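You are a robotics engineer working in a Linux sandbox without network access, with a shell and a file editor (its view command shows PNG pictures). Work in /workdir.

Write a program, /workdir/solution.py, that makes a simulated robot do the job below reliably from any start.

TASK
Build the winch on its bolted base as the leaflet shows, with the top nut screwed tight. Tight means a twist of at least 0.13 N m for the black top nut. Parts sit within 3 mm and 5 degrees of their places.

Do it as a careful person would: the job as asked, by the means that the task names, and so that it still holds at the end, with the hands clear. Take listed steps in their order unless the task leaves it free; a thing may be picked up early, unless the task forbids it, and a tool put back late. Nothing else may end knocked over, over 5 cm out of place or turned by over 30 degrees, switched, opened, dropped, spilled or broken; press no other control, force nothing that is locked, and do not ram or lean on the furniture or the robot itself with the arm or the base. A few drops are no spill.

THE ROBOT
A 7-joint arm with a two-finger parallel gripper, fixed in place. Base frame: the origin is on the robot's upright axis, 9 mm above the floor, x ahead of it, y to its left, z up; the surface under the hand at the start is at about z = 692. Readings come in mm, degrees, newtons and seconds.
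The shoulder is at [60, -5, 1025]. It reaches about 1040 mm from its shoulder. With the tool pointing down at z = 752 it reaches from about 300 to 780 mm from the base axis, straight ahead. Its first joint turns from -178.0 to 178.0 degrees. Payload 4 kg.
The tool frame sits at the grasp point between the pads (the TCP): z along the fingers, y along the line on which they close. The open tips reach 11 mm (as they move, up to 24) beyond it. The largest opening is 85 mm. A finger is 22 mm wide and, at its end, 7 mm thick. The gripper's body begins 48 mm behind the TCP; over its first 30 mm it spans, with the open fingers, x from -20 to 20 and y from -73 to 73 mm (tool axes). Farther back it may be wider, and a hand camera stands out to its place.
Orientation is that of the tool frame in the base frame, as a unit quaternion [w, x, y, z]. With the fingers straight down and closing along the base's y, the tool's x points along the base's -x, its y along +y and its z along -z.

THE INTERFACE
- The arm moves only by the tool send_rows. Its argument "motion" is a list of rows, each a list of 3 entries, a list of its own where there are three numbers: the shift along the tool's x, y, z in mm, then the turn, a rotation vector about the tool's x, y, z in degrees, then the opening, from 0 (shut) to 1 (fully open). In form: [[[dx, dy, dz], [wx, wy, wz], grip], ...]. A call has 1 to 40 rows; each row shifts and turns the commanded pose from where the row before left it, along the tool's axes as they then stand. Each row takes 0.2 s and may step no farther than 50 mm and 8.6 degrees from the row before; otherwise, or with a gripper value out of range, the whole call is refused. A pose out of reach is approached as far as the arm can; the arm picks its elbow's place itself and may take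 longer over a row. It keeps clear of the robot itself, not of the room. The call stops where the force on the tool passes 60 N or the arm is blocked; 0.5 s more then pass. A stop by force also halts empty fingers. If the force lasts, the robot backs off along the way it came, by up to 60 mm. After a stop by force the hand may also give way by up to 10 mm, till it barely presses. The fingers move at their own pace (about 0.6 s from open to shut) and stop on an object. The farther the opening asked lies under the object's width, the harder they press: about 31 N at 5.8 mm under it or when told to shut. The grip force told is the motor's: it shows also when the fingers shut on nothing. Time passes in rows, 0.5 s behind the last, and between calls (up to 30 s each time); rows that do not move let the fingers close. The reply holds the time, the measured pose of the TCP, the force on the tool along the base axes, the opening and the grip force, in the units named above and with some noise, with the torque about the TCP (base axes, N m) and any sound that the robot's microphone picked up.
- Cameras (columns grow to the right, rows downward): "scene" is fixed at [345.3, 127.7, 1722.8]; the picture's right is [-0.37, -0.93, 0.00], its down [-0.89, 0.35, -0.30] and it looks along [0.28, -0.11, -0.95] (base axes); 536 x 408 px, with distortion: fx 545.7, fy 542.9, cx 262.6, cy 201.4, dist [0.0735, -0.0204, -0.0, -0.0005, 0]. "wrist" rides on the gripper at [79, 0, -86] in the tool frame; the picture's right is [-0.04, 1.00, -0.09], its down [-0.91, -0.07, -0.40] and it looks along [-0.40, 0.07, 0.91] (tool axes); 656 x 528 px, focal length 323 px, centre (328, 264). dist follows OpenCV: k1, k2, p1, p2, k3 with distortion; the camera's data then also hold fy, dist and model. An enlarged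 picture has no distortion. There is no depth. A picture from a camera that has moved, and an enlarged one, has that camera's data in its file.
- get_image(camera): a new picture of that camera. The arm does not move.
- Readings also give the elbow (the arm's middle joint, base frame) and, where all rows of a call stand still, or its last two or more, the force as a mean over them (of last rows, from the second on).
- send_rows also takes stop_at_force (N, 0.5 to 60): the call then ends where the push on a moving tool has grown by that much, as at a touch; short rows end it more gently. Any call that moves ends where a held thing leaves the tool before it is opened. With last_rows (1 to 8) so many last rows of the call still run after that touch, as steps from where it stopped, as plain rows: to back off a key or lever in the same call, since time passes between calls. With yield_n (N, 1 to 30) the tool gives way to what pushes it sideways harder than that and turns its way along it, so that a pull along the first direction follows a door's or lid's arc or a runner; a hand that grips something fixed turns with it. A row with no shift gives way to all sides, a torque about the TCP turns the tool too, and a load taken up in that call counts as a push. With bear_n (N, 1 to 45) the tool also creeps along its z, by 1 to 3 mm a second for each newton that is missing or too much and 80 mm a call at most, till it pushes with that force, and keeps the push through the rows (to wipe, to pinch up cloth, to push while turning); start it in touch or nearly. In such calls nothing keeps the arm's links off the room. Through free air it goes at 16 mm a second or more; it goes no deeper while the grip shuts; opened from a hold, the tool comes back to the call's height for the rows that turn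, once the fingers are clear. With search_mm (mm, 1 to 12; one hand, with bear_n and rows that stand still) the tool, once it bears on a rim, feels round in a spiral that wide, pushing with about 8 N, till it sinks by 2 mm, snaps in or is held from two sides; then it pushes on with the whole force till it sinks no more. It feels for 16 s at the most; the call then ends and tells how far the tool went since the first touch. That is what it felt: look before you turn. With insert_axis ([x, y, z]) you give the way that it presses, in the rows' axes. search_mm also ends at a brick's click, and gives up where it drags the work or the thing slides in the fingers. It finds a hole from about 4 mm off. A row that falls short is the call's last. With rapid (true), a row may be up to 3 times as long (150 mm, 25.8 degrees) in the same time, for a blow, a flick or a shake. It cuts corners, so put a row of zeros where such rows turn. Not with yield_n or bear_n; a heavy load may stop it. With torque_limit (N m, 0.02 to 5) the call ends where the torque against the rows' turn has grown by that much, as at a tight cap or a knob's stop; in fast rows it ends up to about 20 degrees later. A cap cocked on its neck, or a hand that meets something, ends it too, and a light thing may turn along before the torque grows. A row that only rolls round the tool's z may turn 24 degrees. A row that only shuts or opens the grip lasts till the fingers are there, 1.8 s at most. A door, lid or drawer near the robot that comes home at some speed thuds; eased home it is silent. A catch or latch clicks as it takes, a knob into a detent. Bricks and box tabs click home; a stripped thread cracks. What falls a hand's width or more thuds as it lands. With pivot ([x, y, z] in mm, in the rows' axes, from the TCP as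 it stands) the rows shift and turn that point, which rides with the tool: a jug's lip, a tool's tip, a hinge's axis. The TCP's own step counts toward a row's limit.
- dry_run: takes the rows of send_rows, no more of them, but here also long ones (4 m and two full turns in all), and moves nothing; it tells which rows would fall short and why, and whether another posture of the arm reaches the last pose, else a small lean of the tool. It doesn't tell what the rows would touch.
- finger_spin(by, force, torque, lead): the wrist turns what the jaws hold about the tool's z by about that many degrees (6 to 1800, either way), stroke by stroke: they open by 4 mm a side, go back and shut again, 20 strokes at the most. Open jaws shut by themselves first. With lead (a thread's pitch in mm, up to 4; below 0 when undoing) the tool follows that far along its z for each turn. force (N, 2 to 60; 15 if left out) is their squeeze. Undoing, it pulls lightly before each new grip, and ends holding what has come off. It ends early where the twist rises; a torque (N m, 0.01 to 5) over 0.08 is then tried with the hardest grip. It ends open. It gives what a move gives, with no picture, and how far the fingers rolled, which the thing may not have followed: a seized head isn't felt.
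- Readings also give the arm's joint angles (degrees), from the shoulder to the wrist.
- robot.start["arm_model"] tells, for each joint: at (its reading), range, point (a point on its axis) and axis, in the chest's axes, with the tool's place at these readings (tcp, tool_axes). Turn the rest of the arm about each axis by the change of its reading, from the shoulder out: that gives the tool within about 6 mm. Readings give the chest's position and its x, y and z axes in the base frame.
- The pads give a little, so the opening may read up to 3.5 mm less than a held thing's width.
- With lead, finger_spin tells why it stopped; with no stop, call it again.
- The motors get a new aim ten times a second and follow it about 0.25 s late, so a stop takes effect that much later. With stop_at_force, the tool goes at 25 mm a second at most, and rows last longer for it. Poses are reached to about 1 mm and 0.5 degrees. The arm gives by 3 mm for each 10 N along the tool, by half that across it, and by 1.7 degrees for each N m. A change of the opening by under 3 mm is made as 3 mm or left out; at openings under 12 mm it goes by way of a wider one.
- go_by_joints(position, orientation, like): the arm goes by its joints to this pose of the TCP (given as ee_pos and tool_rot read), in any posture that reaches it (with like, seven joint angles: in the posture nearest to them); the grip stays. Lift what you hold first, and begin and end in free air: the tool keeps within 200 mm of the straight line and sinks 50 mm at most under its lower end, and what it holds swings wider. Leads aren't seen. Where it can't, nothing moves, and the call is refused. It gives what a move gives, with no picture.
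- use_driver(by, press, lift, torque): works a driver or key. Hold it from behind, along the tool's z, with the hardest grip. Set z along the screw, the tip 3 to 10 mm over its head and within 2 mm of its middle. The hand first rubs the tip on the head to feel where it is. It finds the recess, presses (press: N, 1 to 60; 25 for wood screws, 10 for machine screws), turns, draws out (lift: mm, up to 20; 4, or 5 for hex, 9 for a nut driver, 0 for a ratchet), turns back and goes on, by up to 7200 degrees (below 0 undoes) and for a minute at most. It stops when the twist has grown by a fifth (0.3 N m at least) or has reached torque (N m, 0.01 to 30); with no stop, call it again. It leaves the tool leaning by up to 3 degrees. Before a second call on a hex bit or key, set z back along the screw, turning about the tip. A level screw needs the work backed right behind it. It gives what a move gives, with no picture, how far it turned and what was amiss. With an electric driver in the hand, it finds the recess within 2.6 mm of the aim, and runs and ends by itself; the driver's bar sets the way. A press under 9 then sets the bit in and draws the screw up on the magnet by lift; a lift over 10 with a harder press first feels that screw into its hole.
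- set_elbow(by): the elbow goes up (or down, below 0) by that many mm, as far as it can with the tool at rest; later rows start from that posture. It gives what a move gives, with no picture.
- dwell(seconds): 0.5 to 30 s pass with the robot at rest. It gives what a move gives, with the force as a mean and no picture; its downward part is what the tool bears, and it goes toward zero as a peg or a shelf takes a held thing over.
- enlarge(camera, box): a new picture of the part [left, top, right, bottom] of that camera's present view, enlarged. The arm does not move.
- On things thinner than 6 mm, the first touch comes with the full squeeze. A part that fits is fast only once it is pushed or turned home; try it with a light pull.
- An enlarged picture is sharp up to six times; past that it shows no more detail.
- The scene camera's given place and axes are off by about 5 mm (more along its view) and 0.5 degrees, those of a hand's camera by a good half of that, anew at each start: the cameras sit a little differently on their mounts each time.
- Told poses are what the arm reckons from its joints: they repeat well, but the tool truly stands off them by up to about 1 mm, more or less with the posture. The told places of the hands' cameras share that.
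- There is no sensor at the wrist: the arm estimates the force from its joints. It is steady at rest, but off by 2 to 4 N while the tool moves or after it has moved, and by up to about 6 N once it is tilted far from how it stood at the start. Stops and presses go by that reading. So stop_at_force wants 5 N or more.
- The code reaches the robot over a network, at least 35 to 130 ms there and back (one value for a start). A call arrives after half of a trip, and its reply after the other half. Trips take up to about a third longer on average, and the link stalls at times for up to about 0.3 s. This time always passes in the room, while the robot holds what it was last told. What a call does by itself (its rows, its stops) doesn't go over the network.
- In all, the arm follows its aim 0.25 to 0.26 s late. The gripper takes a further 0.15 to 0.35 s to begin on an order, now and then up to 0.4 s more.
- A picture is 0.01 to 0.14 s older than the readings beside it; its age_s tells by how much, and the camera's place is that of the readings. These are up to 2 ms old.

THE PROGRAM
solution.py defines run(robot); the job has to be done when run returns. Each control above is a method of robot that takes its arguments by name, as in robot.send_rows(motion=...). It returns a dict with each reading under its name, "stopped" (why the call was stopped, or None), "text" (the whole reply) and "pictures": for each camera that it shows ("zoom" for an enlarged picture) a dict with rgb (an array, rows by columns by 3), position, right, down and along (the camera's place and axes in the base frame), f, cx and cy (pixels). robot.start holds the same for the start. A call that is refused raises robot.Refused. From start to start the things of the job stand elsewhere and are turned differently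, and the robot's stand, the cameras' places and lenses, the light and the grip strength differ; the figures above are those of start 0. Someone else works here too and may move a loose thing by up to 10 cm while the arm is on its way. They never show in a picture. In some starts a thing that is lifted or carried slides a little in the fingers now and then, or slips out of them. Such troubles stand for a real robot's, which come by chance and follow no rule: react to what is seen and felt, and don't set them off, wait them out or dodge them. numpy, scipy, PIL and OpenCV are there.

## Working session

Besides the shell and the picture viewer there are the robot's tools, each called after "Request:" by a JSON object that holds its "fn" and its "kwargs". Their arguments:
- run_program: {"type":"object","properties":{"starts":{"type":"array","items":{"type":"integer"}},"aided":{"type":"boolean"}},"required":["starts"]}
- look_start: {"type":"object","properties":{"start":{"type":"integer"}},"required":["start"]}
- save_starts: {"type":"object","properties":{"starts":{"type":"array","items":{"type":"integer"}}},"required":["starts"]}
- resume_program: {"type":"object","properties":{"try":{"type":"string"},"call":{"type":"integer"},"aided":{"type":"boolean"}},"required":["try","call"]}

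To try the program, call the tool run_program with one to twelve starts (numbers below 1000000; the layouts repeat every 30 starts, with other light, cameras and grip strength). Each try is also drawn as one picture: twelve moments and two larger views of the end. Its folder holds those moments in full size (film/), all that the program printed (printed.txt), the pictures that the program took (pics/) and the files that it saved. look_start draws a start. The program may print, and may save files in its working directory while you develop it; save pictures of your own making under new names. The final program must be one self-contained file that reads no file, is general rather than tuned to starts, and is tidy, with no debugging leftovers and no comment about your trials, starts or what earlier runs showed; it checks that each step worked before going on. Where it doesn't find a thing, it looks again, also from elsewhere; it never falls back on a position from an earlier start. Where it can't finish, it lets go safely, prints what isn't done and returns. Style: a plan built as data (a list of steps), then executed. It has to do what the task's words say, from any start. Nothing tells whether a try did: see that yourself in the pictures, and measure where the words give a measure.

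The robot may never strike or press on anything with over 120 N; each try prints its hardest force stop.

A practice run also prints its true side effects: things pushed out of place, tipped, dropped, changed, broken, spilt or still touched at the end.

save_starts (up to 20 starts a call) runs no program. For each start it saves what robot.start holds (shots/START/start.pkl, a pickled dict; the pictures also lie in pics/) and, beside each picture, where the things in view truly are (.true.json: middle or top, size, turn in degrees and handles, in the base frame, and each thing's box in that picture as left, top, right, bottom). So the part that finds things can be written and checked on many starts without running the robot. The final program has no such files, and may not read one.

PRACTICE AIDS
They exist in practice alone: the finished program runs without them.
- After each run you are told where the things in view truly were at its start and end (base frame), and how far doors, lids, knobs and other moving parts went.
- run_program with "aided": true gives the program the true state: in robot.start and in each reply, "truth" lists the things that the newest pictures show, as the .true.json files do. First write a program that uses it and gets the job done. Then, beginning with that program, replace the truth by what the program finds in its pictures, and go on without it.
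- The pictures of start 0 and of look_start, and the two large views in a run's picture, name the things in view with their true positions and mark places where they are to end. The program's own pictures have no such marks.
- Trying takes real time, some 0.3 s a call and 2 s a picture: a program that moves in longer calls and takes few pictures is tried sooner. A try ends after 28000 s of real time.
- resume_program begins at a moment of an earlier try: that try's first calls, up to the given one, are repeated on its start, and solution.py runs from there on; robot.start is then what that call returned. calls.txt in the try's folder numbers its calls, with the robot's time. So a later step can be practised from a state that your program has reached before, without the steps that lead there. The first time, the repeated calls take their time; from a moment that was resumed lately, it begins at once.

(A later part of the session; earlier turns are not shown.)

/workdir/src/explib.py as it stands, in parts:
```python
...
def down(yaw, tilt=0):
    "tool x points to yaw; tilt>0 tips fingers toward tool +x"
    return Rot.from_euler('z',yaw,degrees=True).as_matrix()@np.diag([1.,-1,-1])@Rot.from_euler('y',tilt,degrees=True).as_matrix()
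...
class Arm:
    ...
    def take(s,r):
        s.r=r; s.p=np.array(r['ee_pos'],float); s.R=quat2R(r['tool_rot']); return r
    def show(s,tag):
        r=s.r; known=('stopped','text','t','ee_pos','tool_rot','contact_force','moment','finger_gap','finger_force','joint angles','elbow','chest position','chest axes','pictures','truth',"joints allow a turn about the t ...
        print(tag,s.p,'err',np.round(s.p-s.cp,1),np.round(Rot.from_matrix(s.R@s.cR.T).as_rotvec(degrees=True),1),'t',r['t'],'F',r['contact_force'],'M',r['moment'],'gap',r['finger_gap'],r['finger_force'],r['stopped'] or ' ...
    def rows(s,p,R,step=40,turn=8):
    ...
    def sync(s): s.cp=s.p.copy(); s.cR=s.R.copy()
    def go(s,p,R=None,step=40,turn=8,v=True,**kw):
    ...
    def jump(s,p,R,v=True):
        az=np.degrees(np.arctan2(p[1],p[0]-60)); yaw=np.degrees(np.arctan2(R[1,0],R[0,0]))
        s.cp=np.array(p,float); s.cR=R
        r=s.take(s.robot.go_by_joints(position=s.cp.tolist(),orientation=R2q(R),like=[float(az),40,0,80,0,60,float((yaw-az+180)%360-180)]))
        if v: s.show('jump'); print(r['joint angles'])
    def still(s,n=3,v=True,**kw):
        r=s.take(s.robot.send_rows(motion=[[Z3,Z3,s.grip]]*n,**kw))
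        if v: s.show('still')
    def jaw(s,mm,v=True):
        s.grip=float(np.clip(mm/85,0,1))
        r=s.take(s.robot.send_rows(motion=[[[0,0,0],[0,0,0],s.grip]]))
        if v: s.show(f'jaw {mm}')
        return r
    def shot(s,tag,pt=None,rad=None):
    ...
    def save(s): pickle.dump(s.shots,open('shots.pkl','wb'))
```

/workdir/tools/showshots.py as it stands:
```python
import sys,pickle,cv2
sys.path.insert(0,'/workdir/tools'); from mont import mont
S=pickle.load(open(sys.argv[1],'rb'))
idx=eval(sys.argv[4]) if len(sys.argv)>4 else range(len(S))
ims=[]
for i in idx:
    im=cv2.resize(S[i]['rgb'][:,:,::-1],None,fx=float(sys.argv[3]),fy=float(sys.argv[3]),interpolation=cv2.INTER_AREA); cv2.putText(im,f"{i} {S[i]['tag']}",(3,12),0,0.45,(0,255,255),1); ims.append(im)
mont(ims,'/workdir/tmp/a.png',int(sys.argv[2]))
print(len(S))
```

View /workdir/tmp/a.png

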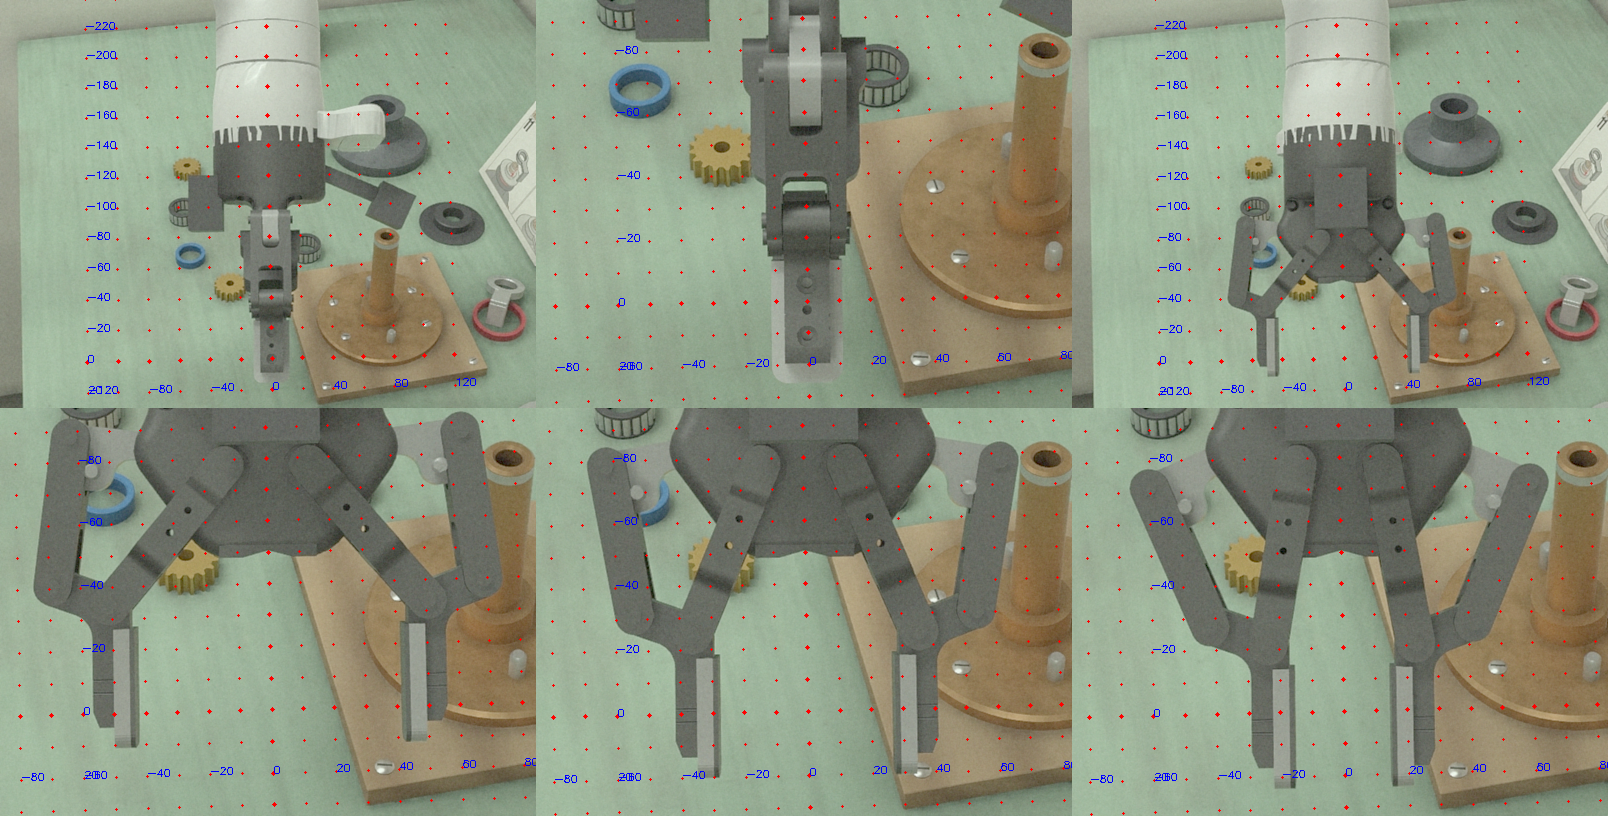

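```bash
cd /workdir
cat > src/exp2.py <<'EOF'
def tip(g): return 24.3-57.15+np.sqrt(57.15**2-(g/2-5.2)**2)
TZ=692.; C=np.array([585.7,-22.27]); UP=np.array([0,0,1.])
def pick(a,name,xy,z0,zlow,w,yaw,tilt,sq=8,d=4):
    "z0 part bottom, zlow lowest pad corner"
    R=down(yaw,tilt); h=down(yaw)[:,0]
    corner=np.array([-11*np.sign(tilt),0,tip(w)]); dd=d*np.sign(tilt)
    p=np.r_[xy,zlow]-h*dd-R@corner
    print('--- pick',name)
    a.jump(np.r_[p[:2],900],R,v=False); a.jaw(min(85,w+12),v=False); a.go(p+UP*25,v=False); a.go(p,stop_at_force=10); a.jaw(w-sq)
    a.held=a.R.T@(np.r_[xy,z0]-a.p); a.held[1]=0; a.tilt=tilt; a.w=w
    a.go(p+UP*30,step=10); a.shot(name,a.p+a.R@a.held,w*.8); a.go(np.r_[p[:2],900],v=False)
def place(a,name,xy,ztop,zseat,yaw,F=10):
    R=down(yaw,a.tilt); at=lambda z:np.r_[xy,z]-R@a.held
    print('--- place',name)
    a.jump(np.r_[at(0)[:2],900],R,v=False); a.go(at(ztop+8)); a.shot(name+' hover',np.r_[xy,ztop+5],max(25,a.w*.7))
    a.go(at(zseat-2),step=3,stop_at_force=F); print('bottom at',(a.p+a.R@a.held-[*xy,TZ]).round(1),'seat',zseat-TZ)
    a.still(); a.shot(name+' down',a.p+a.R@a.held,max(35,a.w*.7))
def release(a,name):
    c=a.p+a.R@a.held
    a.jaw(min(85,a.w+10)); a.go(a.cp+UP*30,step=10,v=False); a.go(np.r_[a.cp[:2],900],v=False); 
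def side(a,name,z):
    a.jump(np.r_[C+[-20,0],880],down(0,-20),v=False); a.shot(name+' after',np.r_[C,TZ+z],55)
EOF
cat src/explib.py src/exp2.py > solution.py; cat >> solution.py <<'EOF'
def run(robot):
    a=Arm(robot); a.shot('start')
    try:
        pick(a,'feeder',[516.2,-11],711,712.5,39,38,0)
        place(a,'feeder',[420,60],715,711,38); release(a,'feeder')
        for xy,yaw,pin,py in (([677.5,-92.2],-10,[578.9,-58.85],79.5),([523.3,159.4],20,[592.5,14.3],-100.5)):
            pick(a,'gear',xy,TZ,TZ+2,33,yaw,25); place(a,'gear',pin,TZ+31,TZ+19,py); release(a,'gear')
        side(a,'gears',30)
        for n,xy,z0,zl,w,yaw,seat in (('washer',[552.9,-142.2],710.3,707,43,-15,32.2),('bearing',[725.2,-66.7],TZ,TZ+3,33,-5,36.3),('spacer',[764.3,294.3],TZ,TZ+1.5,32,22,51.7),('bearing',[560.5,387.5],TZ,TZ+3,33,70,61)):
            pick(a,n,xy,z0,zl,w,yaw,25); place(a,n,C,TZ+116,TZ+seat,-10); release(a,n); side(a,n,seat)
    finally: a.save()
EOF
```

```text
(no output)
```

Request:
{"fn": "run_program", "kwargs": {"starts": [0], "aided": true}}

```text
start 0: the program ran to its end; ended at 222 s after 130 calls; force stops 0; side effects: none; picture: runs/007_start0/film.png
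truly, at the start (base frame, mm): brass gear middle [678.0, -92.0, 697.0], turned -173.0 degrees; brass gear middle [524.0, 159.0, 697.0], turned -1.0 degrees; white thrust washer middle [554.0, -142.0, 712.0], turned -91.0 degrees; roller bearing middle [726.0, -67.0, 699.0], turned 82.0 degrees; roller bearing middle [561.0, 388.0, 699.0], turned 167.0 degrees; blue spacer middle [765.0, 294.0, 696.0], turned -45.0 degrees; winch drum middle [689.0, 142.0, 720.0], turned 3.0 degrees; black lower jaw middle [536.0, 312.0, 699.0], turned 111.0 degrees; red stripper ring middle [384.0, -223.0, 696.0], turned 85.0 degrees; silver upper jaw middle [643.0, -289.0, 697.0], turned 12.0 degrees; feeder arm middle [506.0, -19.0, 705.0], turned -142.0 degrees; winch spindle middle [360.0, -159.0, 730.0], turned -106.0 degrees; black top nut middle [466.0, 241.0, 698.0], turned -80.0 degrees; wooden parts holder middle [534.0, -218.0, 711.0], turned -105.0 degrees
truly, at the end (base frame, mm): brass gear middle [580.0, -59.0, 716.0], turned -83.0 degrees; brass gear middle [593.0, 14.0, 716.0], turned -122.0 degrees; white thrust washer middle [586.0, -22.0, 725.0], turned -82.0 degrees; roller bearing middle [586.0, -22.0, 735.0], turned 77.0 degrees; roller bearing middle [587.0, -22.0, 759.0], turned 88.0 degrees; blue spacer middle [586.0, -22.0, 747.0], turned -77.0 degrees; winch drum middle [689.0, 142.0, 720.0], turned 3.0 degrees; black lower jaw middle [536.0, 312.0, 699.0], turned 111.0 degrees; red stripper ring middle [384.0, -223.0, 696.0], turned 85.0 degrees; silver upper jaw middle [643.0, -289.0, 697.0], turned 12.0 degrees; feeder arm middle [405.0, 47.0, 696.0], turned -141.0 degrees; winch spindle middle [360.0, -159.0, 730.0], turned -106.0 degrees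; black top nut middle [466.0, 241.0, 698.0], turned -80.0 degrees; wooden parts holder middle [534.0, -218.0, 711.0], turned -105.0 degrees; winch leaflet middle [881.0, -90.0, 823.0], turned -99.0 degrees
99999999955
still [581.2 -21.7 755.6] err [-0.5 -0.1  1.4] [-0.1 -0.2  0.1] t 147.8 F [-0.8, -1.6, 4.7] M [0.54, -0.05, 0.26] gap 33.3 30.7  {'mean force': [-0.76, -1.62, 4.66]}
jaw 43 [580.2 -21.3 753.3] err [-1.5  0.3 -0.9] [-0.1 -0.2  0.1] t 149.1 F [-0.1, -1.6, 0.6] M [0.58, -0.05, 0.15] gap 43.2 0.0  {'mean force': [-0.22, -1.66, 2.47]}
--- pick spacer
go [760.3 292.8 718.6] err [-0.4 -0.1 -0.6] [ 0.1  0.1 -0. ] t 162.6 F [-0.6, -1.4, -0.1] M [0.48, -0.06, 0.18] gap 43.2 0.0  
jaw 24 [760.1 292.9 718.7] err [-0.6  0.  -0.5] [ 0.1  0.1 -0. ] t 164.3 F [-0.4, -1.2, -0.1] M [0.46, -0.05, 0.17] gap 32.0 29.9  {'mean force': [-0.38, -1.25, -0.13]}
go [760.6 292.7 749.1] err [-0.1 -0.2 -0.1] [-0.   0.1 -0.2] t 165.5 F [-0.7, -0.7, -1.4] M [0.34, -0.33, -0.03] gap 32.0 29.9  
--- place spacer
go [580.9 -21.5 843.2] err [-0.4 -0.   0.5] [ 0.2 -0.2  0.2] t 171.6 F [-0.7, -0.9, 0.5] M [0.42, -0.07, 0.12] gap 32.0 30.8  
go [580.9 -21.6 769.5] err [-0.4 -0.1  1.1] [ 0.1 -0.2  0.1] t 177.3 F [0.8, -0.9, 4.7] M [0.26, 0.07, 0.12] gap 32.0 29.9  
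bottom at [-0.3 -0.1 50.8] seat 51.700000000000045
still [580.9 -21.6 769.5] err [-0.4 -0.1  1.1] [ 0.1 -0.2  0.1] t 178.5 F [0.7, -0.8, 4.9] M [0.24, 0.08, 0.12] gap 32.0 29.8  {'mean force': [0.69, -0.88, 4.85]}
jaw 42 [580.8 -21.6 769.4] err [-0.5 -0.1  1. ] [-0.1 -0.2  0.1] t 180.2 F [-0.1, -0.3, 0.9] M [0.31, 0.07, 0.12] gap 41.9 0.0  {'mean force': [0.07, -0.4, 1.02]}
--- pick bearing
go [559.7 384.2 720. ] err [ 0.5  0.3 -0.6] [-0.1  0.3 -0.2] t 194.4 F [0.4, -0.4, -1.7] M [0.24, -0.05, 0.09] gap 44.8 0.0  
jaw 25 [559.7 384.2 720.1] err [ 0.5  0.3 -0.5] [-0.1  0.3 -0.2] t 196.2 F [0.4, -0.4, -1.7] M [0.25, -0.05, 0.1] gap 32.6 30.2  {'mean force': [0.42, -0.37, -1.7]}
go [559.3 383.9 750.7] err [ 0.1 -0.   0.1] [-0.1  0.3 -0.2] t 197.5 F [-0.2, -0.4, -2.1] M [0.35, -0.21, -0.06] gap 32.6 30.7  
--- place bearing
go [582.9 -22.1 844.4] err [ 0.6 -0.4  0.3] [-0.   0.2  0. ] t 206.3 F [0.6, 0.1, -0.9] M [0.26, 0.02, 0.04] gap 32.6 30.2  
go [582.7 -21.9 779.8] err [ 0.4 -0.2  0.7] [-0.   0.2  0. ] t 211.4 F [-2.7, -1.1, 2.4] M [0.47, 0.23, 0.02] gap 32.6 29.9  
bottom at [ 0.3 -0.2 59.7] seat 61.0
still [582.7 -21.9 779.8] err [ 0.4 -0.2  0.7] [0.  0.3 0. ] t 212.6 F [-2.5, -1.1, 2.3] M [0.47, 0.25, 0.02] gap 32.6 30.4  {'mean force': [-2.62, -1.15, 2.27]}
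jaw 43 [583.8 -22.3 779.7] err [ 1.5 -0.6  0.6] [-0.   0.1  0. ] t 213.7 F [0.7, -0.1, 0.8] M [0.34, 0.13, 0.11] gap 42.9 0.0  {'mean force': [-0.33, -0.31, 1.31]}
```

```bash
cd /workdir; d=$(ls -d runs/* | tail -1); sed -e "s/{'mean force'.*//" $d/printed.txt | head -52; python3 tools/showshots.py $d/shots.pkl 6 0.4 "range(1,len(S))"
```

```text
--- pick feeder
go [516.  -11.6 734.8] err [-0.2 -0.6 -0.2] [-0.   0.1 -0.2] t 13.9 F [1.2, -1.4, -1.1] M [0.35, 0.08, 0.15] gap 51.2 0.1  
jaw 31 [516.4 -10.8 735.1] err [0.2 0.2 0.1] [-0.   0.1 -0.2] t 15.6 F [0.6, -1.5, -0.9] M [0.27, 0.02, 0.06] gap 39.0 31.0  
go [515.9 -11.6 764.9] err [-0.3 -0.6 -0.1] [ 0.   0.  -0.2] t 16.8 F [0.5, -0.9, -2.9] M [0.45, 0.08, -0.01] gap 39.0 30.3  
--- place feeder
go [421.   59.7 747.4] err [ 0.8 -0.4  0.3] [-0.   0.1 -0.2] t 22.8 F [-0.2, -0.8, 0.4] M [0.27, -0.11, 0.09] gap 39.0 30.7  
go [420.8  59.8 734.3] err [ 0.6 -0.3  1.2] [-0.2  0.2 -0.2] t 24.5 F [0.0, 0.1, 2.1] M [0.03, -0.06, 0.06] gap 39.0 30.0  
bottom at [ 0.5 -0.4 18.2] seat 19.0
still [420.6  59.8 734.3] err [ 0.4 -0.3  1.2] [-0.2  0.2 -0.2] t 25.7 F [0.0, 0.1, 1.5] M [0.02, -0.08, 0.06] gap 39.0 30.3  
jaw 49 [420.5  59.8 734.2] err [ 0.3 -0.3  1.1] [-0.2  0.2 -0.2] t 26.8 F [-0.2, 0.1, 0.1] M [0.02, -0.01, 0.11] gap 48.6 0.1  
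--- pick gear
go [674.  -91.4 719.5] err [ 0.3  0.1 -0.1] [ 0.1 -0.2  0. ] t 37.5 F [-0.2, -0.3, 0.3] M [0.3, -0.01, 0.15] gap 44.8 0.0  
jaw 25 [673.9 -91.3 719.6] err [ 0.2  0.2 -0. ] [ 0.1 -0.2  0. ] t 39.6 F [0.0, -0.3, 0.5] M [0.29, 0.01, 0.15] gap 33.3 30.4  
go [673.6 -91.4 749.8] err [-0.1  0.1  0.2] [ 0.1 -0.2  0.1] t 40.8 F [1.1, -0.7, -1.0] M [0.38, 0.11, -0.06] gap 33.3 30.1  
--- place gear
go [578.5 -62.3 758.7] err [0.3 0.1 0.1] [ 0.1 -0.1 -0.3] t 48.9 F [0.1, -2.0, -0.5] M [0.35, -0.15, 0.13] gap 33.3 30.8  
go [578.8 -62.9 738.7] err [ 0.6 -0.5  2.1] [ 0.2 -0.  -0.3] t 51.2 F [-0.5, 0.3, 4.2] M [0.1, 0.01, 0.15] gap 33.3 30.9  
bottom at [ 0.6 -0.4 19.1] seat 19.0
still [579.  -62.9 738.7] err [ 0.8 -0.5  2.1] [ 0.2 -0.  -0.3] t 52.4 F [-0.4, 0.1, 5.2] M [0.15, 0.02, 0.17] gap 33.3 30.5  
jaw 43 [579.  -62.9 738.6] err [ 0.8 -0.5  2. ] [ 0.2 -0.  -0.3] t 54.2 F [0.1, 0.4, 0.5] M [0.1, -0.05, 0.13] gap 43.5 0.1  
--- pick gear
go [519.5 158.  718.8] err [-0.2 -0.1 -0.8] [-0.1 -0.1  0.3] t 68.7 F [-1.0, -0.9, 0.1] M [0.42, -0.02, 0.17] gap 43.5 0.1  
jaw 25 [519.5 158.1 718.9] err [-0.2  0.  -0.7] [-0.1 -0.1  0.3] t 70.5 F [-0.6, -0.4, 0.6] M [0.37, 0.05, 0.17] gap 33.3 30.2  
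go [519.9 157.7 749.6] err [ 0.2 -0.4 -0. ] [-0.2 -0.   0.2] t 71.7 F [-0.6, -0.3, -1.1] M [0.32, -0.12, -0.19] gap 33.3 30.1  
--- place gear
go [593.6  18.4 758.1] err [0.4 0.2 0.2] [-0.   0.1  0.1] t 80.1 F [0.3, 0.2, -1.0] M [0.01, 0.08, 0.16] gap 33.3 30.6  
go [593.8  18.3 738.1] err [0.6 0.1 2.2] [-0.   0.1  0.1] t 82.4 F [1.2, -0.2, 3.8] M [0.24, 0.26, 0.06] gap 33.3 29.6  
bottom at [ 0.5  0.1 19.2] seat 19.0
still [593.9  18.3 738.1] err [0.7 0.1 2.2] [-0.   0.1  0.1] t 83.6 F [1.4, -0.2, 3.9] M [0.2, 0.29, 0.05] gap 33.3 29.9  
jaw 43 [593.9  18.3 738.2] err [0.7 0.1 2.3] [0.1 0.2 0.1] t 85.4 F [1.4, -0.2, -0.1] M [0.2, 0.21, 0.07] gap 43.2 0.0  
--- pick washer
go [ 549.  -141.9  731.3] err [-0.7 -0.6 -0.2] [-0.1 -0.   0.1] t 103.5 F [0.5, 0.5, 1.7] M [0.22, 0.12, 0.0] gap 55.0 0.1  
jaw 35 [ 549.2 -141.4  731.2] err [-0.5 -0.1 -0.3] [-0.1 -0.   0.1] t 105.3 F [0.2, -0.3, 2.3] M [0.39, 0.18, 0.12] gap 41.9 30.3  
go [ 549.4 -140.3  762. ] err [-0.3  1.   0.5] [-0.1 -0.   0.1] t 106.5 F [1.0, -1.0, -1.6] M [0.49, 0.0, 0.07] gap 41.9 30.1  
--- place washer
go [581.8 -21.3 836.6] err [-0.2  0.3 -0.3] [-0.1 -0.  -0.1] t 113.7 F [0.3, 0.9, -0.9] M [0.16, 0.03, 0.07] gap 41.9 30.4  
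go [582.4 -21.6 825.6] err [ 0.4  0.  82.5] [-0.1 -0.  -0.1] t 115.7 F [0.0, 0.3, -0.2] M [0.24, -0.03, 0.05] gap 41.9 30.3 stopped in row 6: the force on the tool changed by as much as was asked; the commanded pose now lies on the row's line, as far along as the tool got {'stopped in row 6': "the force on the tool changed by as much as was asked; the commanded pose now lies on the row's line, as far along as the tool got"}
bottom at [  0.4  -0.  112.7] seat 32.200000000000045
still [582.5 -21.7 826.1] err [ 0.1 -0.1  0.5] [-0.1 -0.  -0.1] t 116.9 F [0.1, 0.3, -0.1] M [0.24, -0.05, 0.04] gap 41.9 30.3  
jaw 53 [582.5 -21.7 826. ] err [ 0.1 -0.1  0.4] [-0.1 -0.  -0.1] t 118.2 F [0.1, 0.2, 0.1] M [0.26, -0.04, 0.05] gap 52.8 0.1  
--- pick bearing
go [721.4 -65.9 719.9] err [ 0.   0.5 -0.7] [ 0.2 -0.1 -0. ] t 131.9 F [0.2, -0.8, 0.1] M [0.42, 0.03, 0.16] gap 44.8 0.0  
jaw 25 [721.1 -66.3 719.9] err [-0.3  0.1 -0.7] [ 0.2 -0.1 -0. ] t 133.9 F [0.2, -0.8, 0.1] M [0.42, 0.02, 0.17] gap 33.3 30.7  
go [721.  -66.3 750.6] err [-0.4  0.1 -0. ] [ 0.2 -0.1 -0. ] t 135.1 F [1.2, -1.1, -2.2] M [0.47, -0.09, 0.03] gap 33.3 30.7  
--- place bearing
go [581.5 -21.7 843.5] err [-0.2 -0.1 -0.4] [-0.3  0.1  0.2] t 139.9 F [0.4, -0.5, 0.6] M [0.33, 0.16, 0.14] gap 33.3 30.8  
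go [581.2 -21.7 755.6] err [-0.5 -0.1  1.4] [-0.1 -0.2  0.1] t 146.6 F [-0.7, -1.6, 4.4] M [0.54, -0.05, 0.27] gap 33.3 30.7  
bottom at [-0.4 -0.2 35.7] seat 36.299999999999955
still [581.2 -21.7 755.6] err [-0.5 -0.1  1.4] [-0.1 -0.2  0.1] t 147.8 F [-0.8, -1.6, 4.7] M [0.54, -0.05, 0.26] gap 33.3 30.7  
jaw 43 [580.2 -21.3 753.3] err [-1.5  0.3 -0.9] [-0.1 -0.2  0.1] t 149.1 F [-0.1, -1.6, 0.6] M [0.58, -0.05, 0.15] gap 43.2 0.0  
--- pick spacer
go [760.3 292.8 718.6] err [-0.4 -0.1 -0.6] [ 0.1  0.1 -0. ] t 162.6 F [-0.6, -1.4, -0.1] M [0.48, -0.06, 0.18] gap 43.2 0.0  
27
```

View /workdir/tmp/a.png

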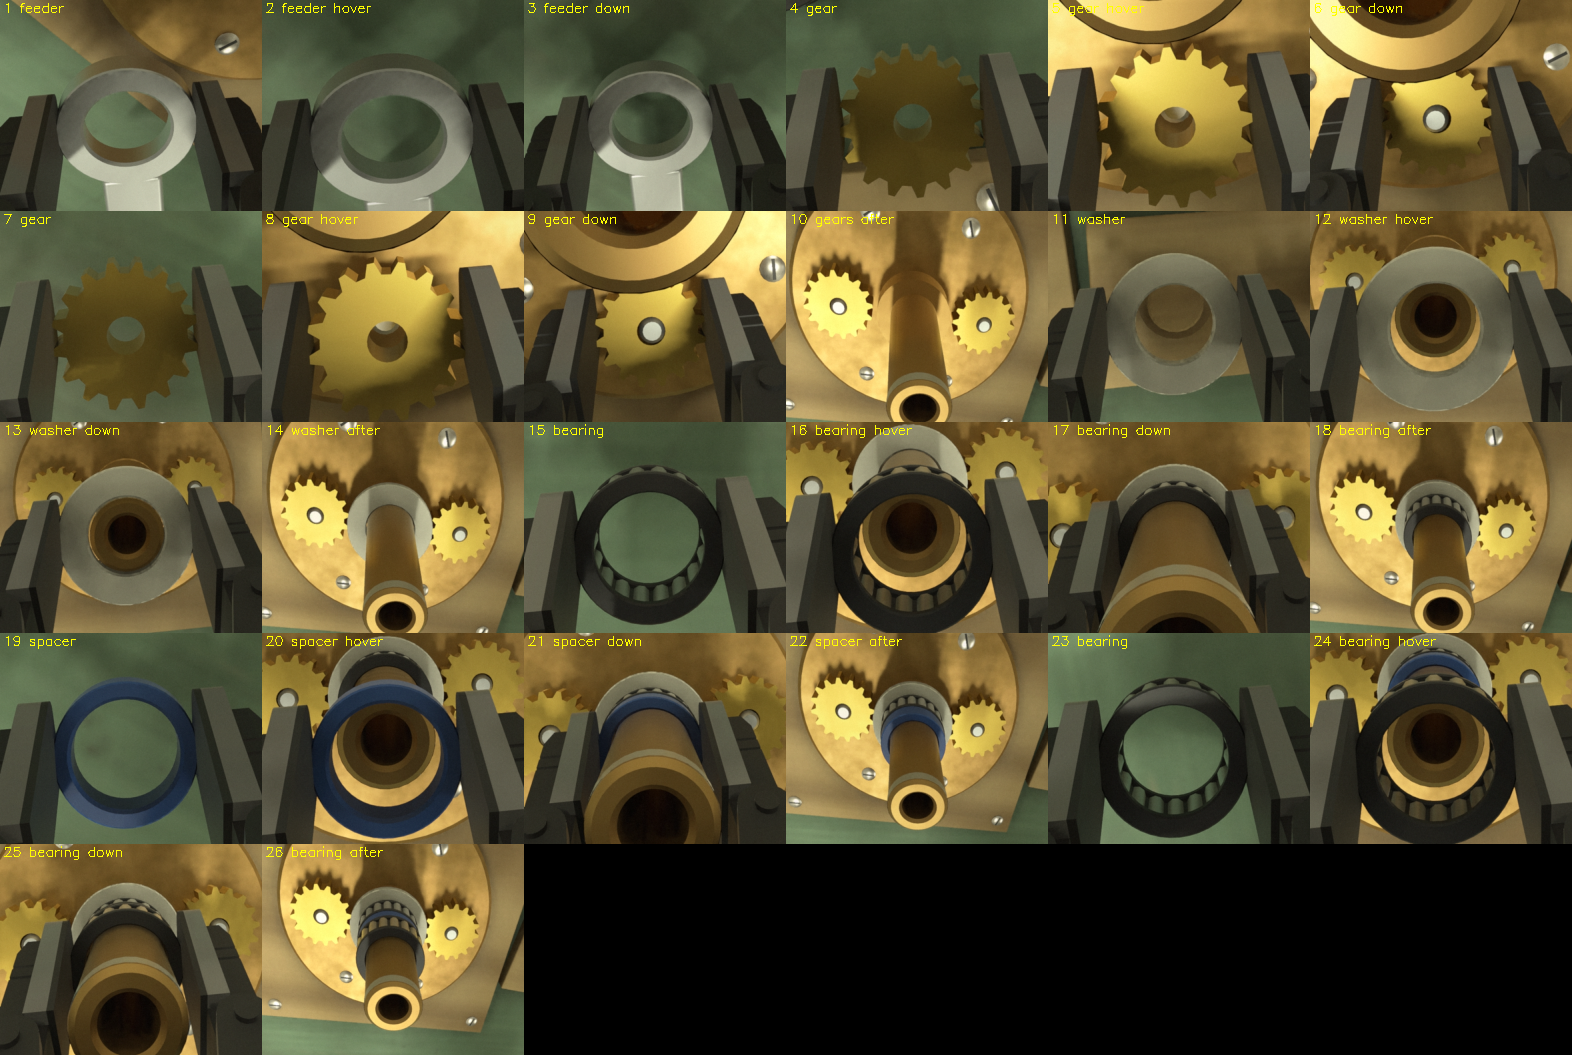

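```bash
cd /workdir; cat src/explib.py src/exp2.py > solution.py; cat >> solution.py <<'EOF'
def run(robot):
    a=Arm(robot); a.shot('start')
    try:
        a.jump(np.r_[C,900],down(0),v=False)
        for n,xy,z0,zl,w,yaw,seat,top in (('drum',[688.7,141.7],TZ,TZ+40,58,40,19,116),('ljaw',[535.2,311.4],TZ,TZ+7,43,70,76,116),('red',[383.8,-222.2],TZ,TZ+1.5,53,-70,81,116),('ujaw',[642.8,-288.6],TZ,TZ+5.5,39.5,-26,89,116)):
            pick(a,n,xy,z0,zl,w,yaw,0); place(a,n,C,TZ+top,TZ+seat,-10,F=15); release(a,n); side(a,n,seat+20)
        a.jump([420,50,850],down(39),v=False); t=[t for t in a.shot('f',[405,47,696],40)['truth'] if 'feeder' in t['name']][0]; print(t)
        F=Rot.from_euler('ZY',[t['yaw'],-t['tilt']],degrees=True).as_matrix(); bot=np.array(t['centre'])+F@[-13,0,6]+[-.5,0,0]
        pick(a,'feeder',bot[:2],bot[2],TZ+2,39,t['yaw']+180,0)
        a.tilt=t['tilt']; place(a,'feeder',C,TZ+116,TZ+100,79.5); release(a,'feeder'); side(a,'feeder',100)
        print([t for t in a.shots[-1]['truth'] if abs(t['centre'][0]-586)<20])
    finally: a.save()
EOF
sed -i "s/,{k:v for k,v in r.items() if k not in known} or '')/,{k:v for k,v in r.items() if k not in known and k!='mean force' and not k.startswith('stopped')} or '')/" src/explib.py solution.py
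```

```text
(no output)
```

Request:
{"fn": "resume_program", "kwargs": {"try": "007_start0", "call": 130, "aided": true}}

```text
start 0: the program ran to its end; ended at 374 s after 99 calls; force stops 0; side effects: none; picture: runs/008_start0/film.png
truly, at the start (base frame, mm): brass gear middle [678.0, -92.0, 697.0], turned -173.0 degrees; brass gear middle [524.0, 159.0, 697.0], turned -1.0 degrees; white thrust washer middle [554.0, -142.0, 712.0], turned -91.0 degrees; roller bearing middle [726.0, -67.0, 699.0], turned 82.0 degrees; roller bearing middle [561.0, 388.0, 699.0], turned 167.0 degrees; blue spacer middle [765.0, 294.0, 696.0], turned -45.0 degrees; winch drum middle [689.0, 142.0, 720.0], turned 3.0 degrees; black lower jaw middle [536.0, 312.0, 699.0], turned 111.0 degrees; red stripper ring middle [384.0, -223.0, 696.0], turned 85.0 degrees; silver upper jaw middle [643.0, -289.0, 697.0], turned 12.0 degrees; feeder arm middle [506.0, -19.0, 705.0], turned -142.0 degrees; winch spindle middle [360.0, -159.0, 730.0], turned -106.0 degrees; black top nut middle [466.0, 241.0, 698.0], turned -80.0 degrees; wooden parts holder middle [534.0, -218.0, 711.0], turned -105.0 degrees
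truly, at the end (base frame, mm): winch drum middle [586.0, -22.0, 741.0], turned -47.0 degrees; black lower jaw middle [587.0, -22.0, 776.0], turned 27.0 degrees; silver upper jaw middle [587.0, -22.0, 788.0], turned 28.0 degrees; feeder arm middle [584.0, -35.0, 788.0], turned -100.0 degrees; winch spindle middle [360.0, -159.0, 730.0], turned -106.0 degrees; black top nut middle [466.0, 241.0, 698.0], turned -80.0 degrees; wooden parts holder middle [534.0, -218.0, 711.0], turned -105.0 degrees; winch leaflet middle [881.0, -90.0, 823.0], turned -99.0 degrees
1  0.6] [-0.1  0.1  0.2] t 351.3 F [0.1, -0.6, -0.6] M [0.28, 0.06, 0.14] gap 39.0 30.1  
go [415.9  55.6 747.5] err [ 0.4 -0.3  1. ] [-0.1  0.1  0.2] t 352.5 F [0.0, -0.6, -2.4] M [0.34, -0.05, 0.04] gap 39.0 30.2  
--- place feeder
go [584.9 -28.1 834.4] err [ 0.3  0.1 -0. ] [ 0.2 -0.2 -0.2] t 360.8 F [-0.4, -0.8, 0.1] M [0.32, -0.12, 0.06] gap 39.0 30.8  
go [584.9 -28.5 814. ] err [ 0.3 -0.3  5.6] [ 0.  -0.2 -0.3] t 363.7 F [0.1, -1.5, -0.6] M [0.43, -0.08, 0.2] gap 39.0 30.5 stopped in row 9: the force on the tool changed by as much as was asked; the commanded pose now lies on the row's line, as far along as the tool got 
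bottom at [  0.4  -0.3 103.6] seat 100.0
still [585.  -28.5 814. ] err [0.1 0.  0. ] [ 0.  -0.2 -0.1] t 364.9 F [0.2, -1.2, -0.9] M [0.4, -0.08, 0.2] gap 39.0 30.4  
jaw 49 [585.  -28.4 814. ] err [0.1 0.1 0. ] [ 0.  -0.2 -0.1] t 366.2 F [0.2, -1.4, -1.4] M [0.42, -0.07, 0.2] gap 48.6 0.0  
[{'name': 'brass gear', 'centre': [580.0, -59.0, 716.0], 'size': [33.0, 32.0, 11.0], 'yaw': -83.0, 'tilt': 0, 'foot_top_z': [710.0, 722.0]}, {'name': 'brass gear', 'centre': [593.0, 14.0, 716.0], 'size': [33.0, 32.0, 11.0], 'yaw': -122.0, 'tilt': 0, 'foot_top_z': [710.0, 722.0]}, {'name': 'white thrust washer', 'centre': [586.0, -22.0, 725.0], 'size': [43.0, 43.0, 4.0], 'yaw': -82.0, 'tilt': 0, 'foot_top_z': [724.0, 727.0]}, {'name': 'roller bearing', 'centre': [586.0, -22.0, 735.0], 'size': [33.0, 33.0, 15.0], 'yaw': 77.0, 'tilt': 0, 'foot_top_z': [727.0, 742.0]}, {'name': 'roller bearing', 'centre': [587.0, -23.0, 759.0], 'size': [33.0, 33.0, 15.0], 'yaw': 88.0, 'tilt': 0, 'foot_top_z': [752.0, 767.0]}, {'name': 'blue spacer', 'centre': [586.0, -22.0, 747.0], 'size': [32.0, 32.0, 9.0], 'yaw': -77.0, 'tilt': 0, 'foot_top_z': [742.0, 752.0]}, {'name': 'winch drum', 'centre': [586.0, -22.0, 741.0], 'size': [120.0, 120.0, 56.0], 'yaw': -47.0, 'tilt': 0, 'foot_top_z': [712.0, 769.0]}, {'name': 'black lower jaw', 'centre': [587.0, -22.0, 776.0], 'size': [75.0, 75.0, 14.0], 'yaw': 27.0, 'tilt': 0, 'foot_top_z': [769.0, 782.0]}, {'name': 'red stripper ring', 'centre': [587.0, -22.0, 777.0], 'size': [53.0, 53.0, 8.0], 'yaw': 145.0, 'tilt': 0, 'foot_top_z': [772.0, 781.0]}, {'name': 'silver upper jaw', 'centre': [587.0, -22.0, 788.0], 'size': [75.0, 75.0, 11.0], 'yaw': 28.0, 'tilt': 0, 'foot_top_z': [782.0, 794.0]}, {'name': 'feeder arm', 'centre': [584.0, -35.0, 788.0], 'size': [65.0, 39.0,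 26.0], 'yaw': -100.0, 'tilt': 0, 'foot_top_z': [775.0, 801.0]}]
```

```bash
cd /workdir; d=$(ls -d runs/* | tail -1); echo $d; grep -v still $d/printed.txt | cut -c1-190| head -36; python3 tools/showshots.py $d/shots.pkl 6 0.4 "range(1,len(S))"
```

```text
runs/008_start0
--- pick drum
go [688.6 141.4 750.7] err [-0.1 -0.3 -0.4] [0.1 0.  0.1] t 231.0 F [0.9, -2.2, -0.9] M [0.41, 0.11, 0.11] gap 70.1 0.0  
jaw 50 [688.6 141.3 751. ] err [-0.1 -0.4 -0.1] [ 0.  -0.1 -0. ] t 232.8 F [0.4, -1.4, -0.8] M [0.3, -0.12, 0.07] gap 57.0 30.3  
go [688.9 141.9 780.5] err [ 0.2  0.2 -0.6] [0.1 0.  0.1] t 234.0 F [0.0, -1.2, -6.5] M [0.34, -0.02, 0.06] gap 57.0 30.3  
--- place drum
go [585.1 -22.7 874.9] err [-0.4 -0.5 -0.1] [-0.3  0.  -0.2] t 240.8 F [-1.0, 0.5, -4.9] M [0.03, -0.12, 0.08] gap 57.0 30.1  
go [585.4 -22.4 771.5] err [-0.1 -0.2  3.5] [-0.  -0.1 -0.1] t 248.7 F [-2.4, -1.3, 5.9] M [0.37, -0.01, 0.11] gap 57.0 30.7  
bottom at [ 0.  -0.2 20.5] seat 19.0
jaw 68 [585.4 -22.4 771.7] err [-0.1 -0.2  3.7] [-0.1 -0.1 -0.1] t 252.1 F [0.1, -0.9, -0.1] M [0.29, 0.01, 0.1] gap 68.5 0.0  
--- pick ljaw
go [535.4 311.1 720.7] err [ 0.2 -0.3 -0.2] [0. 0. 0.] t 265.1 F [-0.2, 0.5, -1.1] M [0.12, -0.01, 0.15] gap 55.7 0.0  
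jaw 35 [535.4 311.2 721.1] err [ 0.2 -0.2  0.2] [0. 0. 0.] t 266.9 F [-0.1, 0.7, -1.1] M [0.07, -0.01, 0.16] gap 42.9 30.4  
go [535.6 311.6 751.4] err [0.4 0.2 0.5] [0. 0. 0.] t 268.1 F [-0.7, -1.9, -1.8] M [0.4, -0.12, 0.04] gap 42.9 29.7  
--- place ljaw
go [585.2 -22.3 845.3] err [-0.4 -0.1  0.2] [-0.1  0.1  0.4] t 275.3 F [-0.3, -1.2, -1.4] M [0.19, -0.06, 0.14] gap 42.9 29.6  
go [586.2 -22.2 798.3] err [0.6 0.  3.2] [-0.1  0.1  0.4] t 279.4 F [0.1, -0.1, 3.9] M [0.16, 0.11, 0.14] gap 42.9 29.5  
bottom at [ 0.6 -0.  77.2] seat 76.0
jaw 53 [586.1 -22.2 798.3] err [0.5 0.  3.2] [-0.1  0.2  0.4] t 282.3 F [0.7, -0.2, 0.0] M [0.2, 0.11, 0.14] gap 53.8 0.2  
--- pick red
go [ 384.1 -222.4  713.9] err [ 0.3 -0.2  0.2] [ 0.1 -0.1  0. ] t 294.4 F [1.2, -0.4, -1.0] M [0.15, 0.12, 0.15] gap 65.6 0.0  
jaw 45 [ 384.1 -222.5  714.2] err [ 0.3 -0.3  0.5] [ 0.1 -0.1  0. ] t 296.2 F [1.2, -0.3, -0.9] M [0.15, 0.09, 0.14] gap 52.8 30.2  
go [ 383.8 -222.1  743.7] err [0.  0.1 0. ] [ 0.1 -0.1  0. ] t 297.4 F [0.0, 0.2, -2.7] M [0.2, 0.01, 0.04] gap 52.8 30.1  
--- place red
go [586.8 -22.4 838.3] err [ 0.7 -0.1  0.1] [ 0.   0.  -0.2] t 302.9 F [0.1, -0.8, -1.9] M [0.27, -0.02, 0.05] gap 52.8 30.7  
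go [586.5 -22.1 794.7] err [0.4 0.2 1.5] [ 0.1  0.1 -0.2] t 306.6 F [-0.3, 0.1, 1.1] M [0.17, 0.04, 0.17] gap 52.8 30.4  
bottom at [ 0.4  0.3 80.5] seat 81.0
jaw 63 [586.7 -21.9 793.4] err [0.6 0.4 0.2] [0.  0.1 0.1] t 308.9 F [0.3, 0.1, -1.0] M [0.1, 0.07, 0.13] gap 62.7 0.1  
--- pick ujaw
go [ 642.9 -288.1  719.3] err [ 0.1  0.5 -0.6] [ 0.2 -0.1  0.1] t 319.9 F [0.1, -0.3, -2.7] M [0.24, 0.03, 0.06] gap 51.5 0.1  
jaw 31.5 [ 643.2 -288.2  719.1] err [ 0.4  0.4 -0.8] [ 0.2 -0.1  0.1] t 321.7 F [0.7, -0.2, -2.6] M [0.26, 0.11, 0.12] gap 38.7 30.1  
go [ 642.5 -289.   749.3] err [-0.3 -0.4 -0.6] [ 0.1 -0.1  0.1] t 322.9 F [0.1, 0.9, -2.2] M [0.03, 0.01, -0.1] gap 38.7 29.8  
--- place ujaw
go [585.6 -22.2 842.8] err [-0.3  0.1 -0.3] [-0.  -0.1 -0.1] t 328.7 F [1.2, 0.2, -1.2] M [0.14, 0.08, -0.06] gap 38.7 30.2  
go [586.2 -22.2 809.8] err [0.3 0.1 3.7] [ 0.1 -0.1 -0.1] t 332.0 F [-1.0, -0.4, 5.7] M [0.27, 0.13, 0.09] gap 38.7 30.3  
bottom at [ 0.4  0.1 90.7] seat 89.0
jaw 49.5 [586.2 -22.2 809.9] err [0.3 0.1 3.8] [-0.  -0.1 -0.1] t 334.9 F [0.7, -0.4, 0.2] M [0.22, 0.12, 0.13] gap 49.9 0.0  
22
```

View /workdir/tmp/a.png

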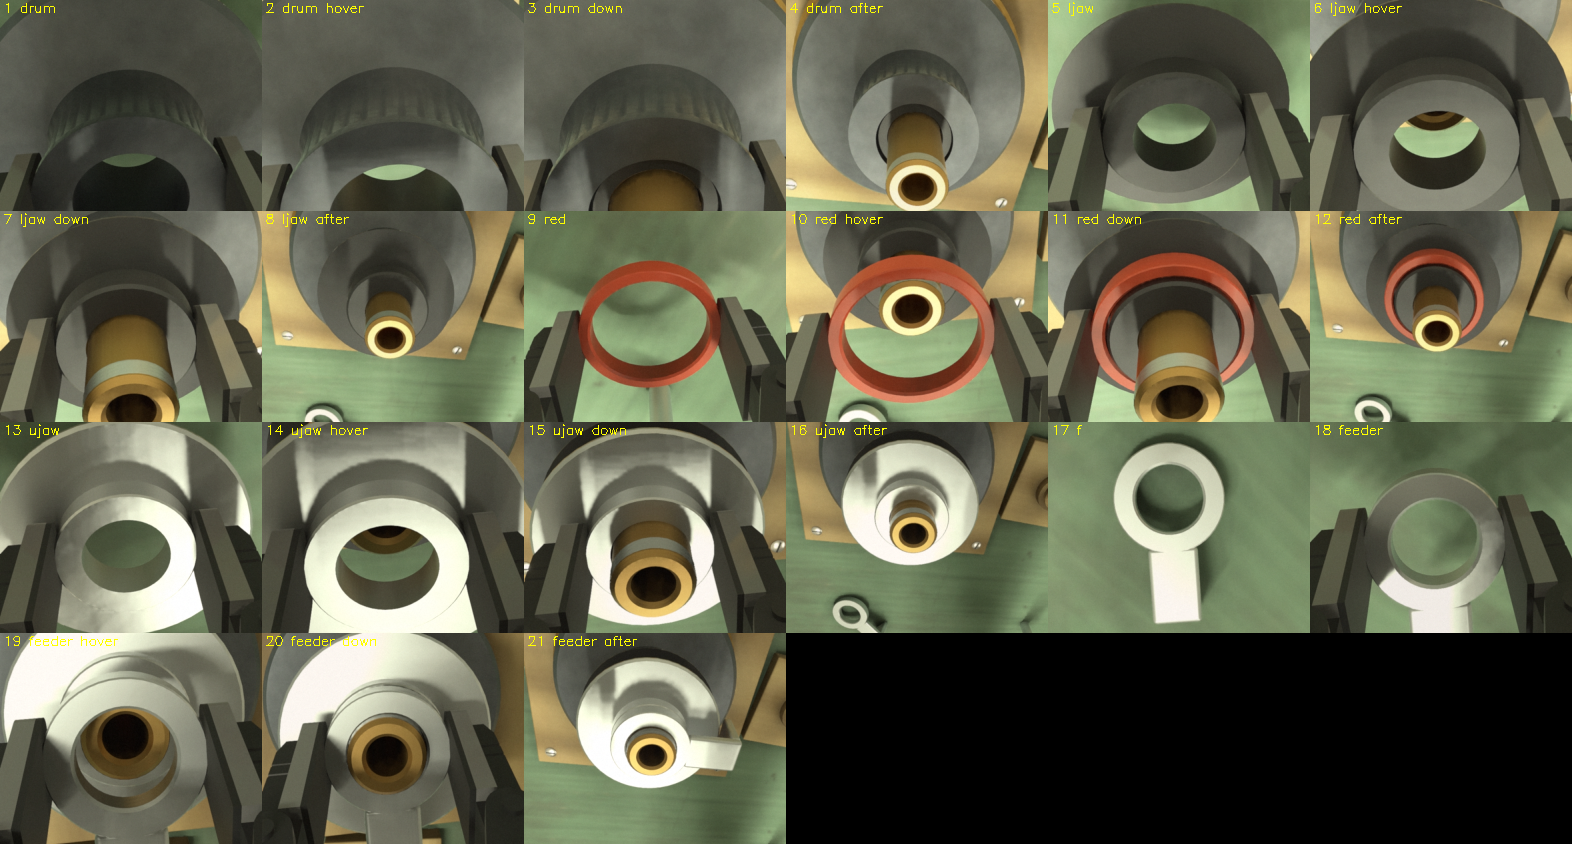

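```bash
cd /workdir
tail -2 runs/008_start0/calls.txt; cat src/explib.py src/exp2.py > solution.py; cat >> solution.py <<'EOF'
def run(robot):
    a=Arm(robot); a.shot('start')
    def tr(tag):
        print([(t['name'],t['centre'],t['yaw'],t['tilt'],t['foot_top_z']) for t in a.shot(tag,np.r_[C,805],45)['truth'] if 'nut' in t['name'] or 'feeder' in t['name']])
    try:
        a.jump(np.r_[C,900],down(0),v=False)
        pick(a,'nut',[465.4,241.2],TZ,TZ+3,36.5,30,0); place(a,'nut',C,TZ+116,TZ+108,0); tr('on')
        for i in range(6):
            r=a.take(robot.finger_spin(by=180,lead=1.5,torque=0.25)); a.sync(); a.show('spin'); tr('spin')
            if i==0: print(r['text'])
    finally: a.save()
EOF
```

```text
228 374.1 s go_by_joints
229 374.1 s enlarge
```

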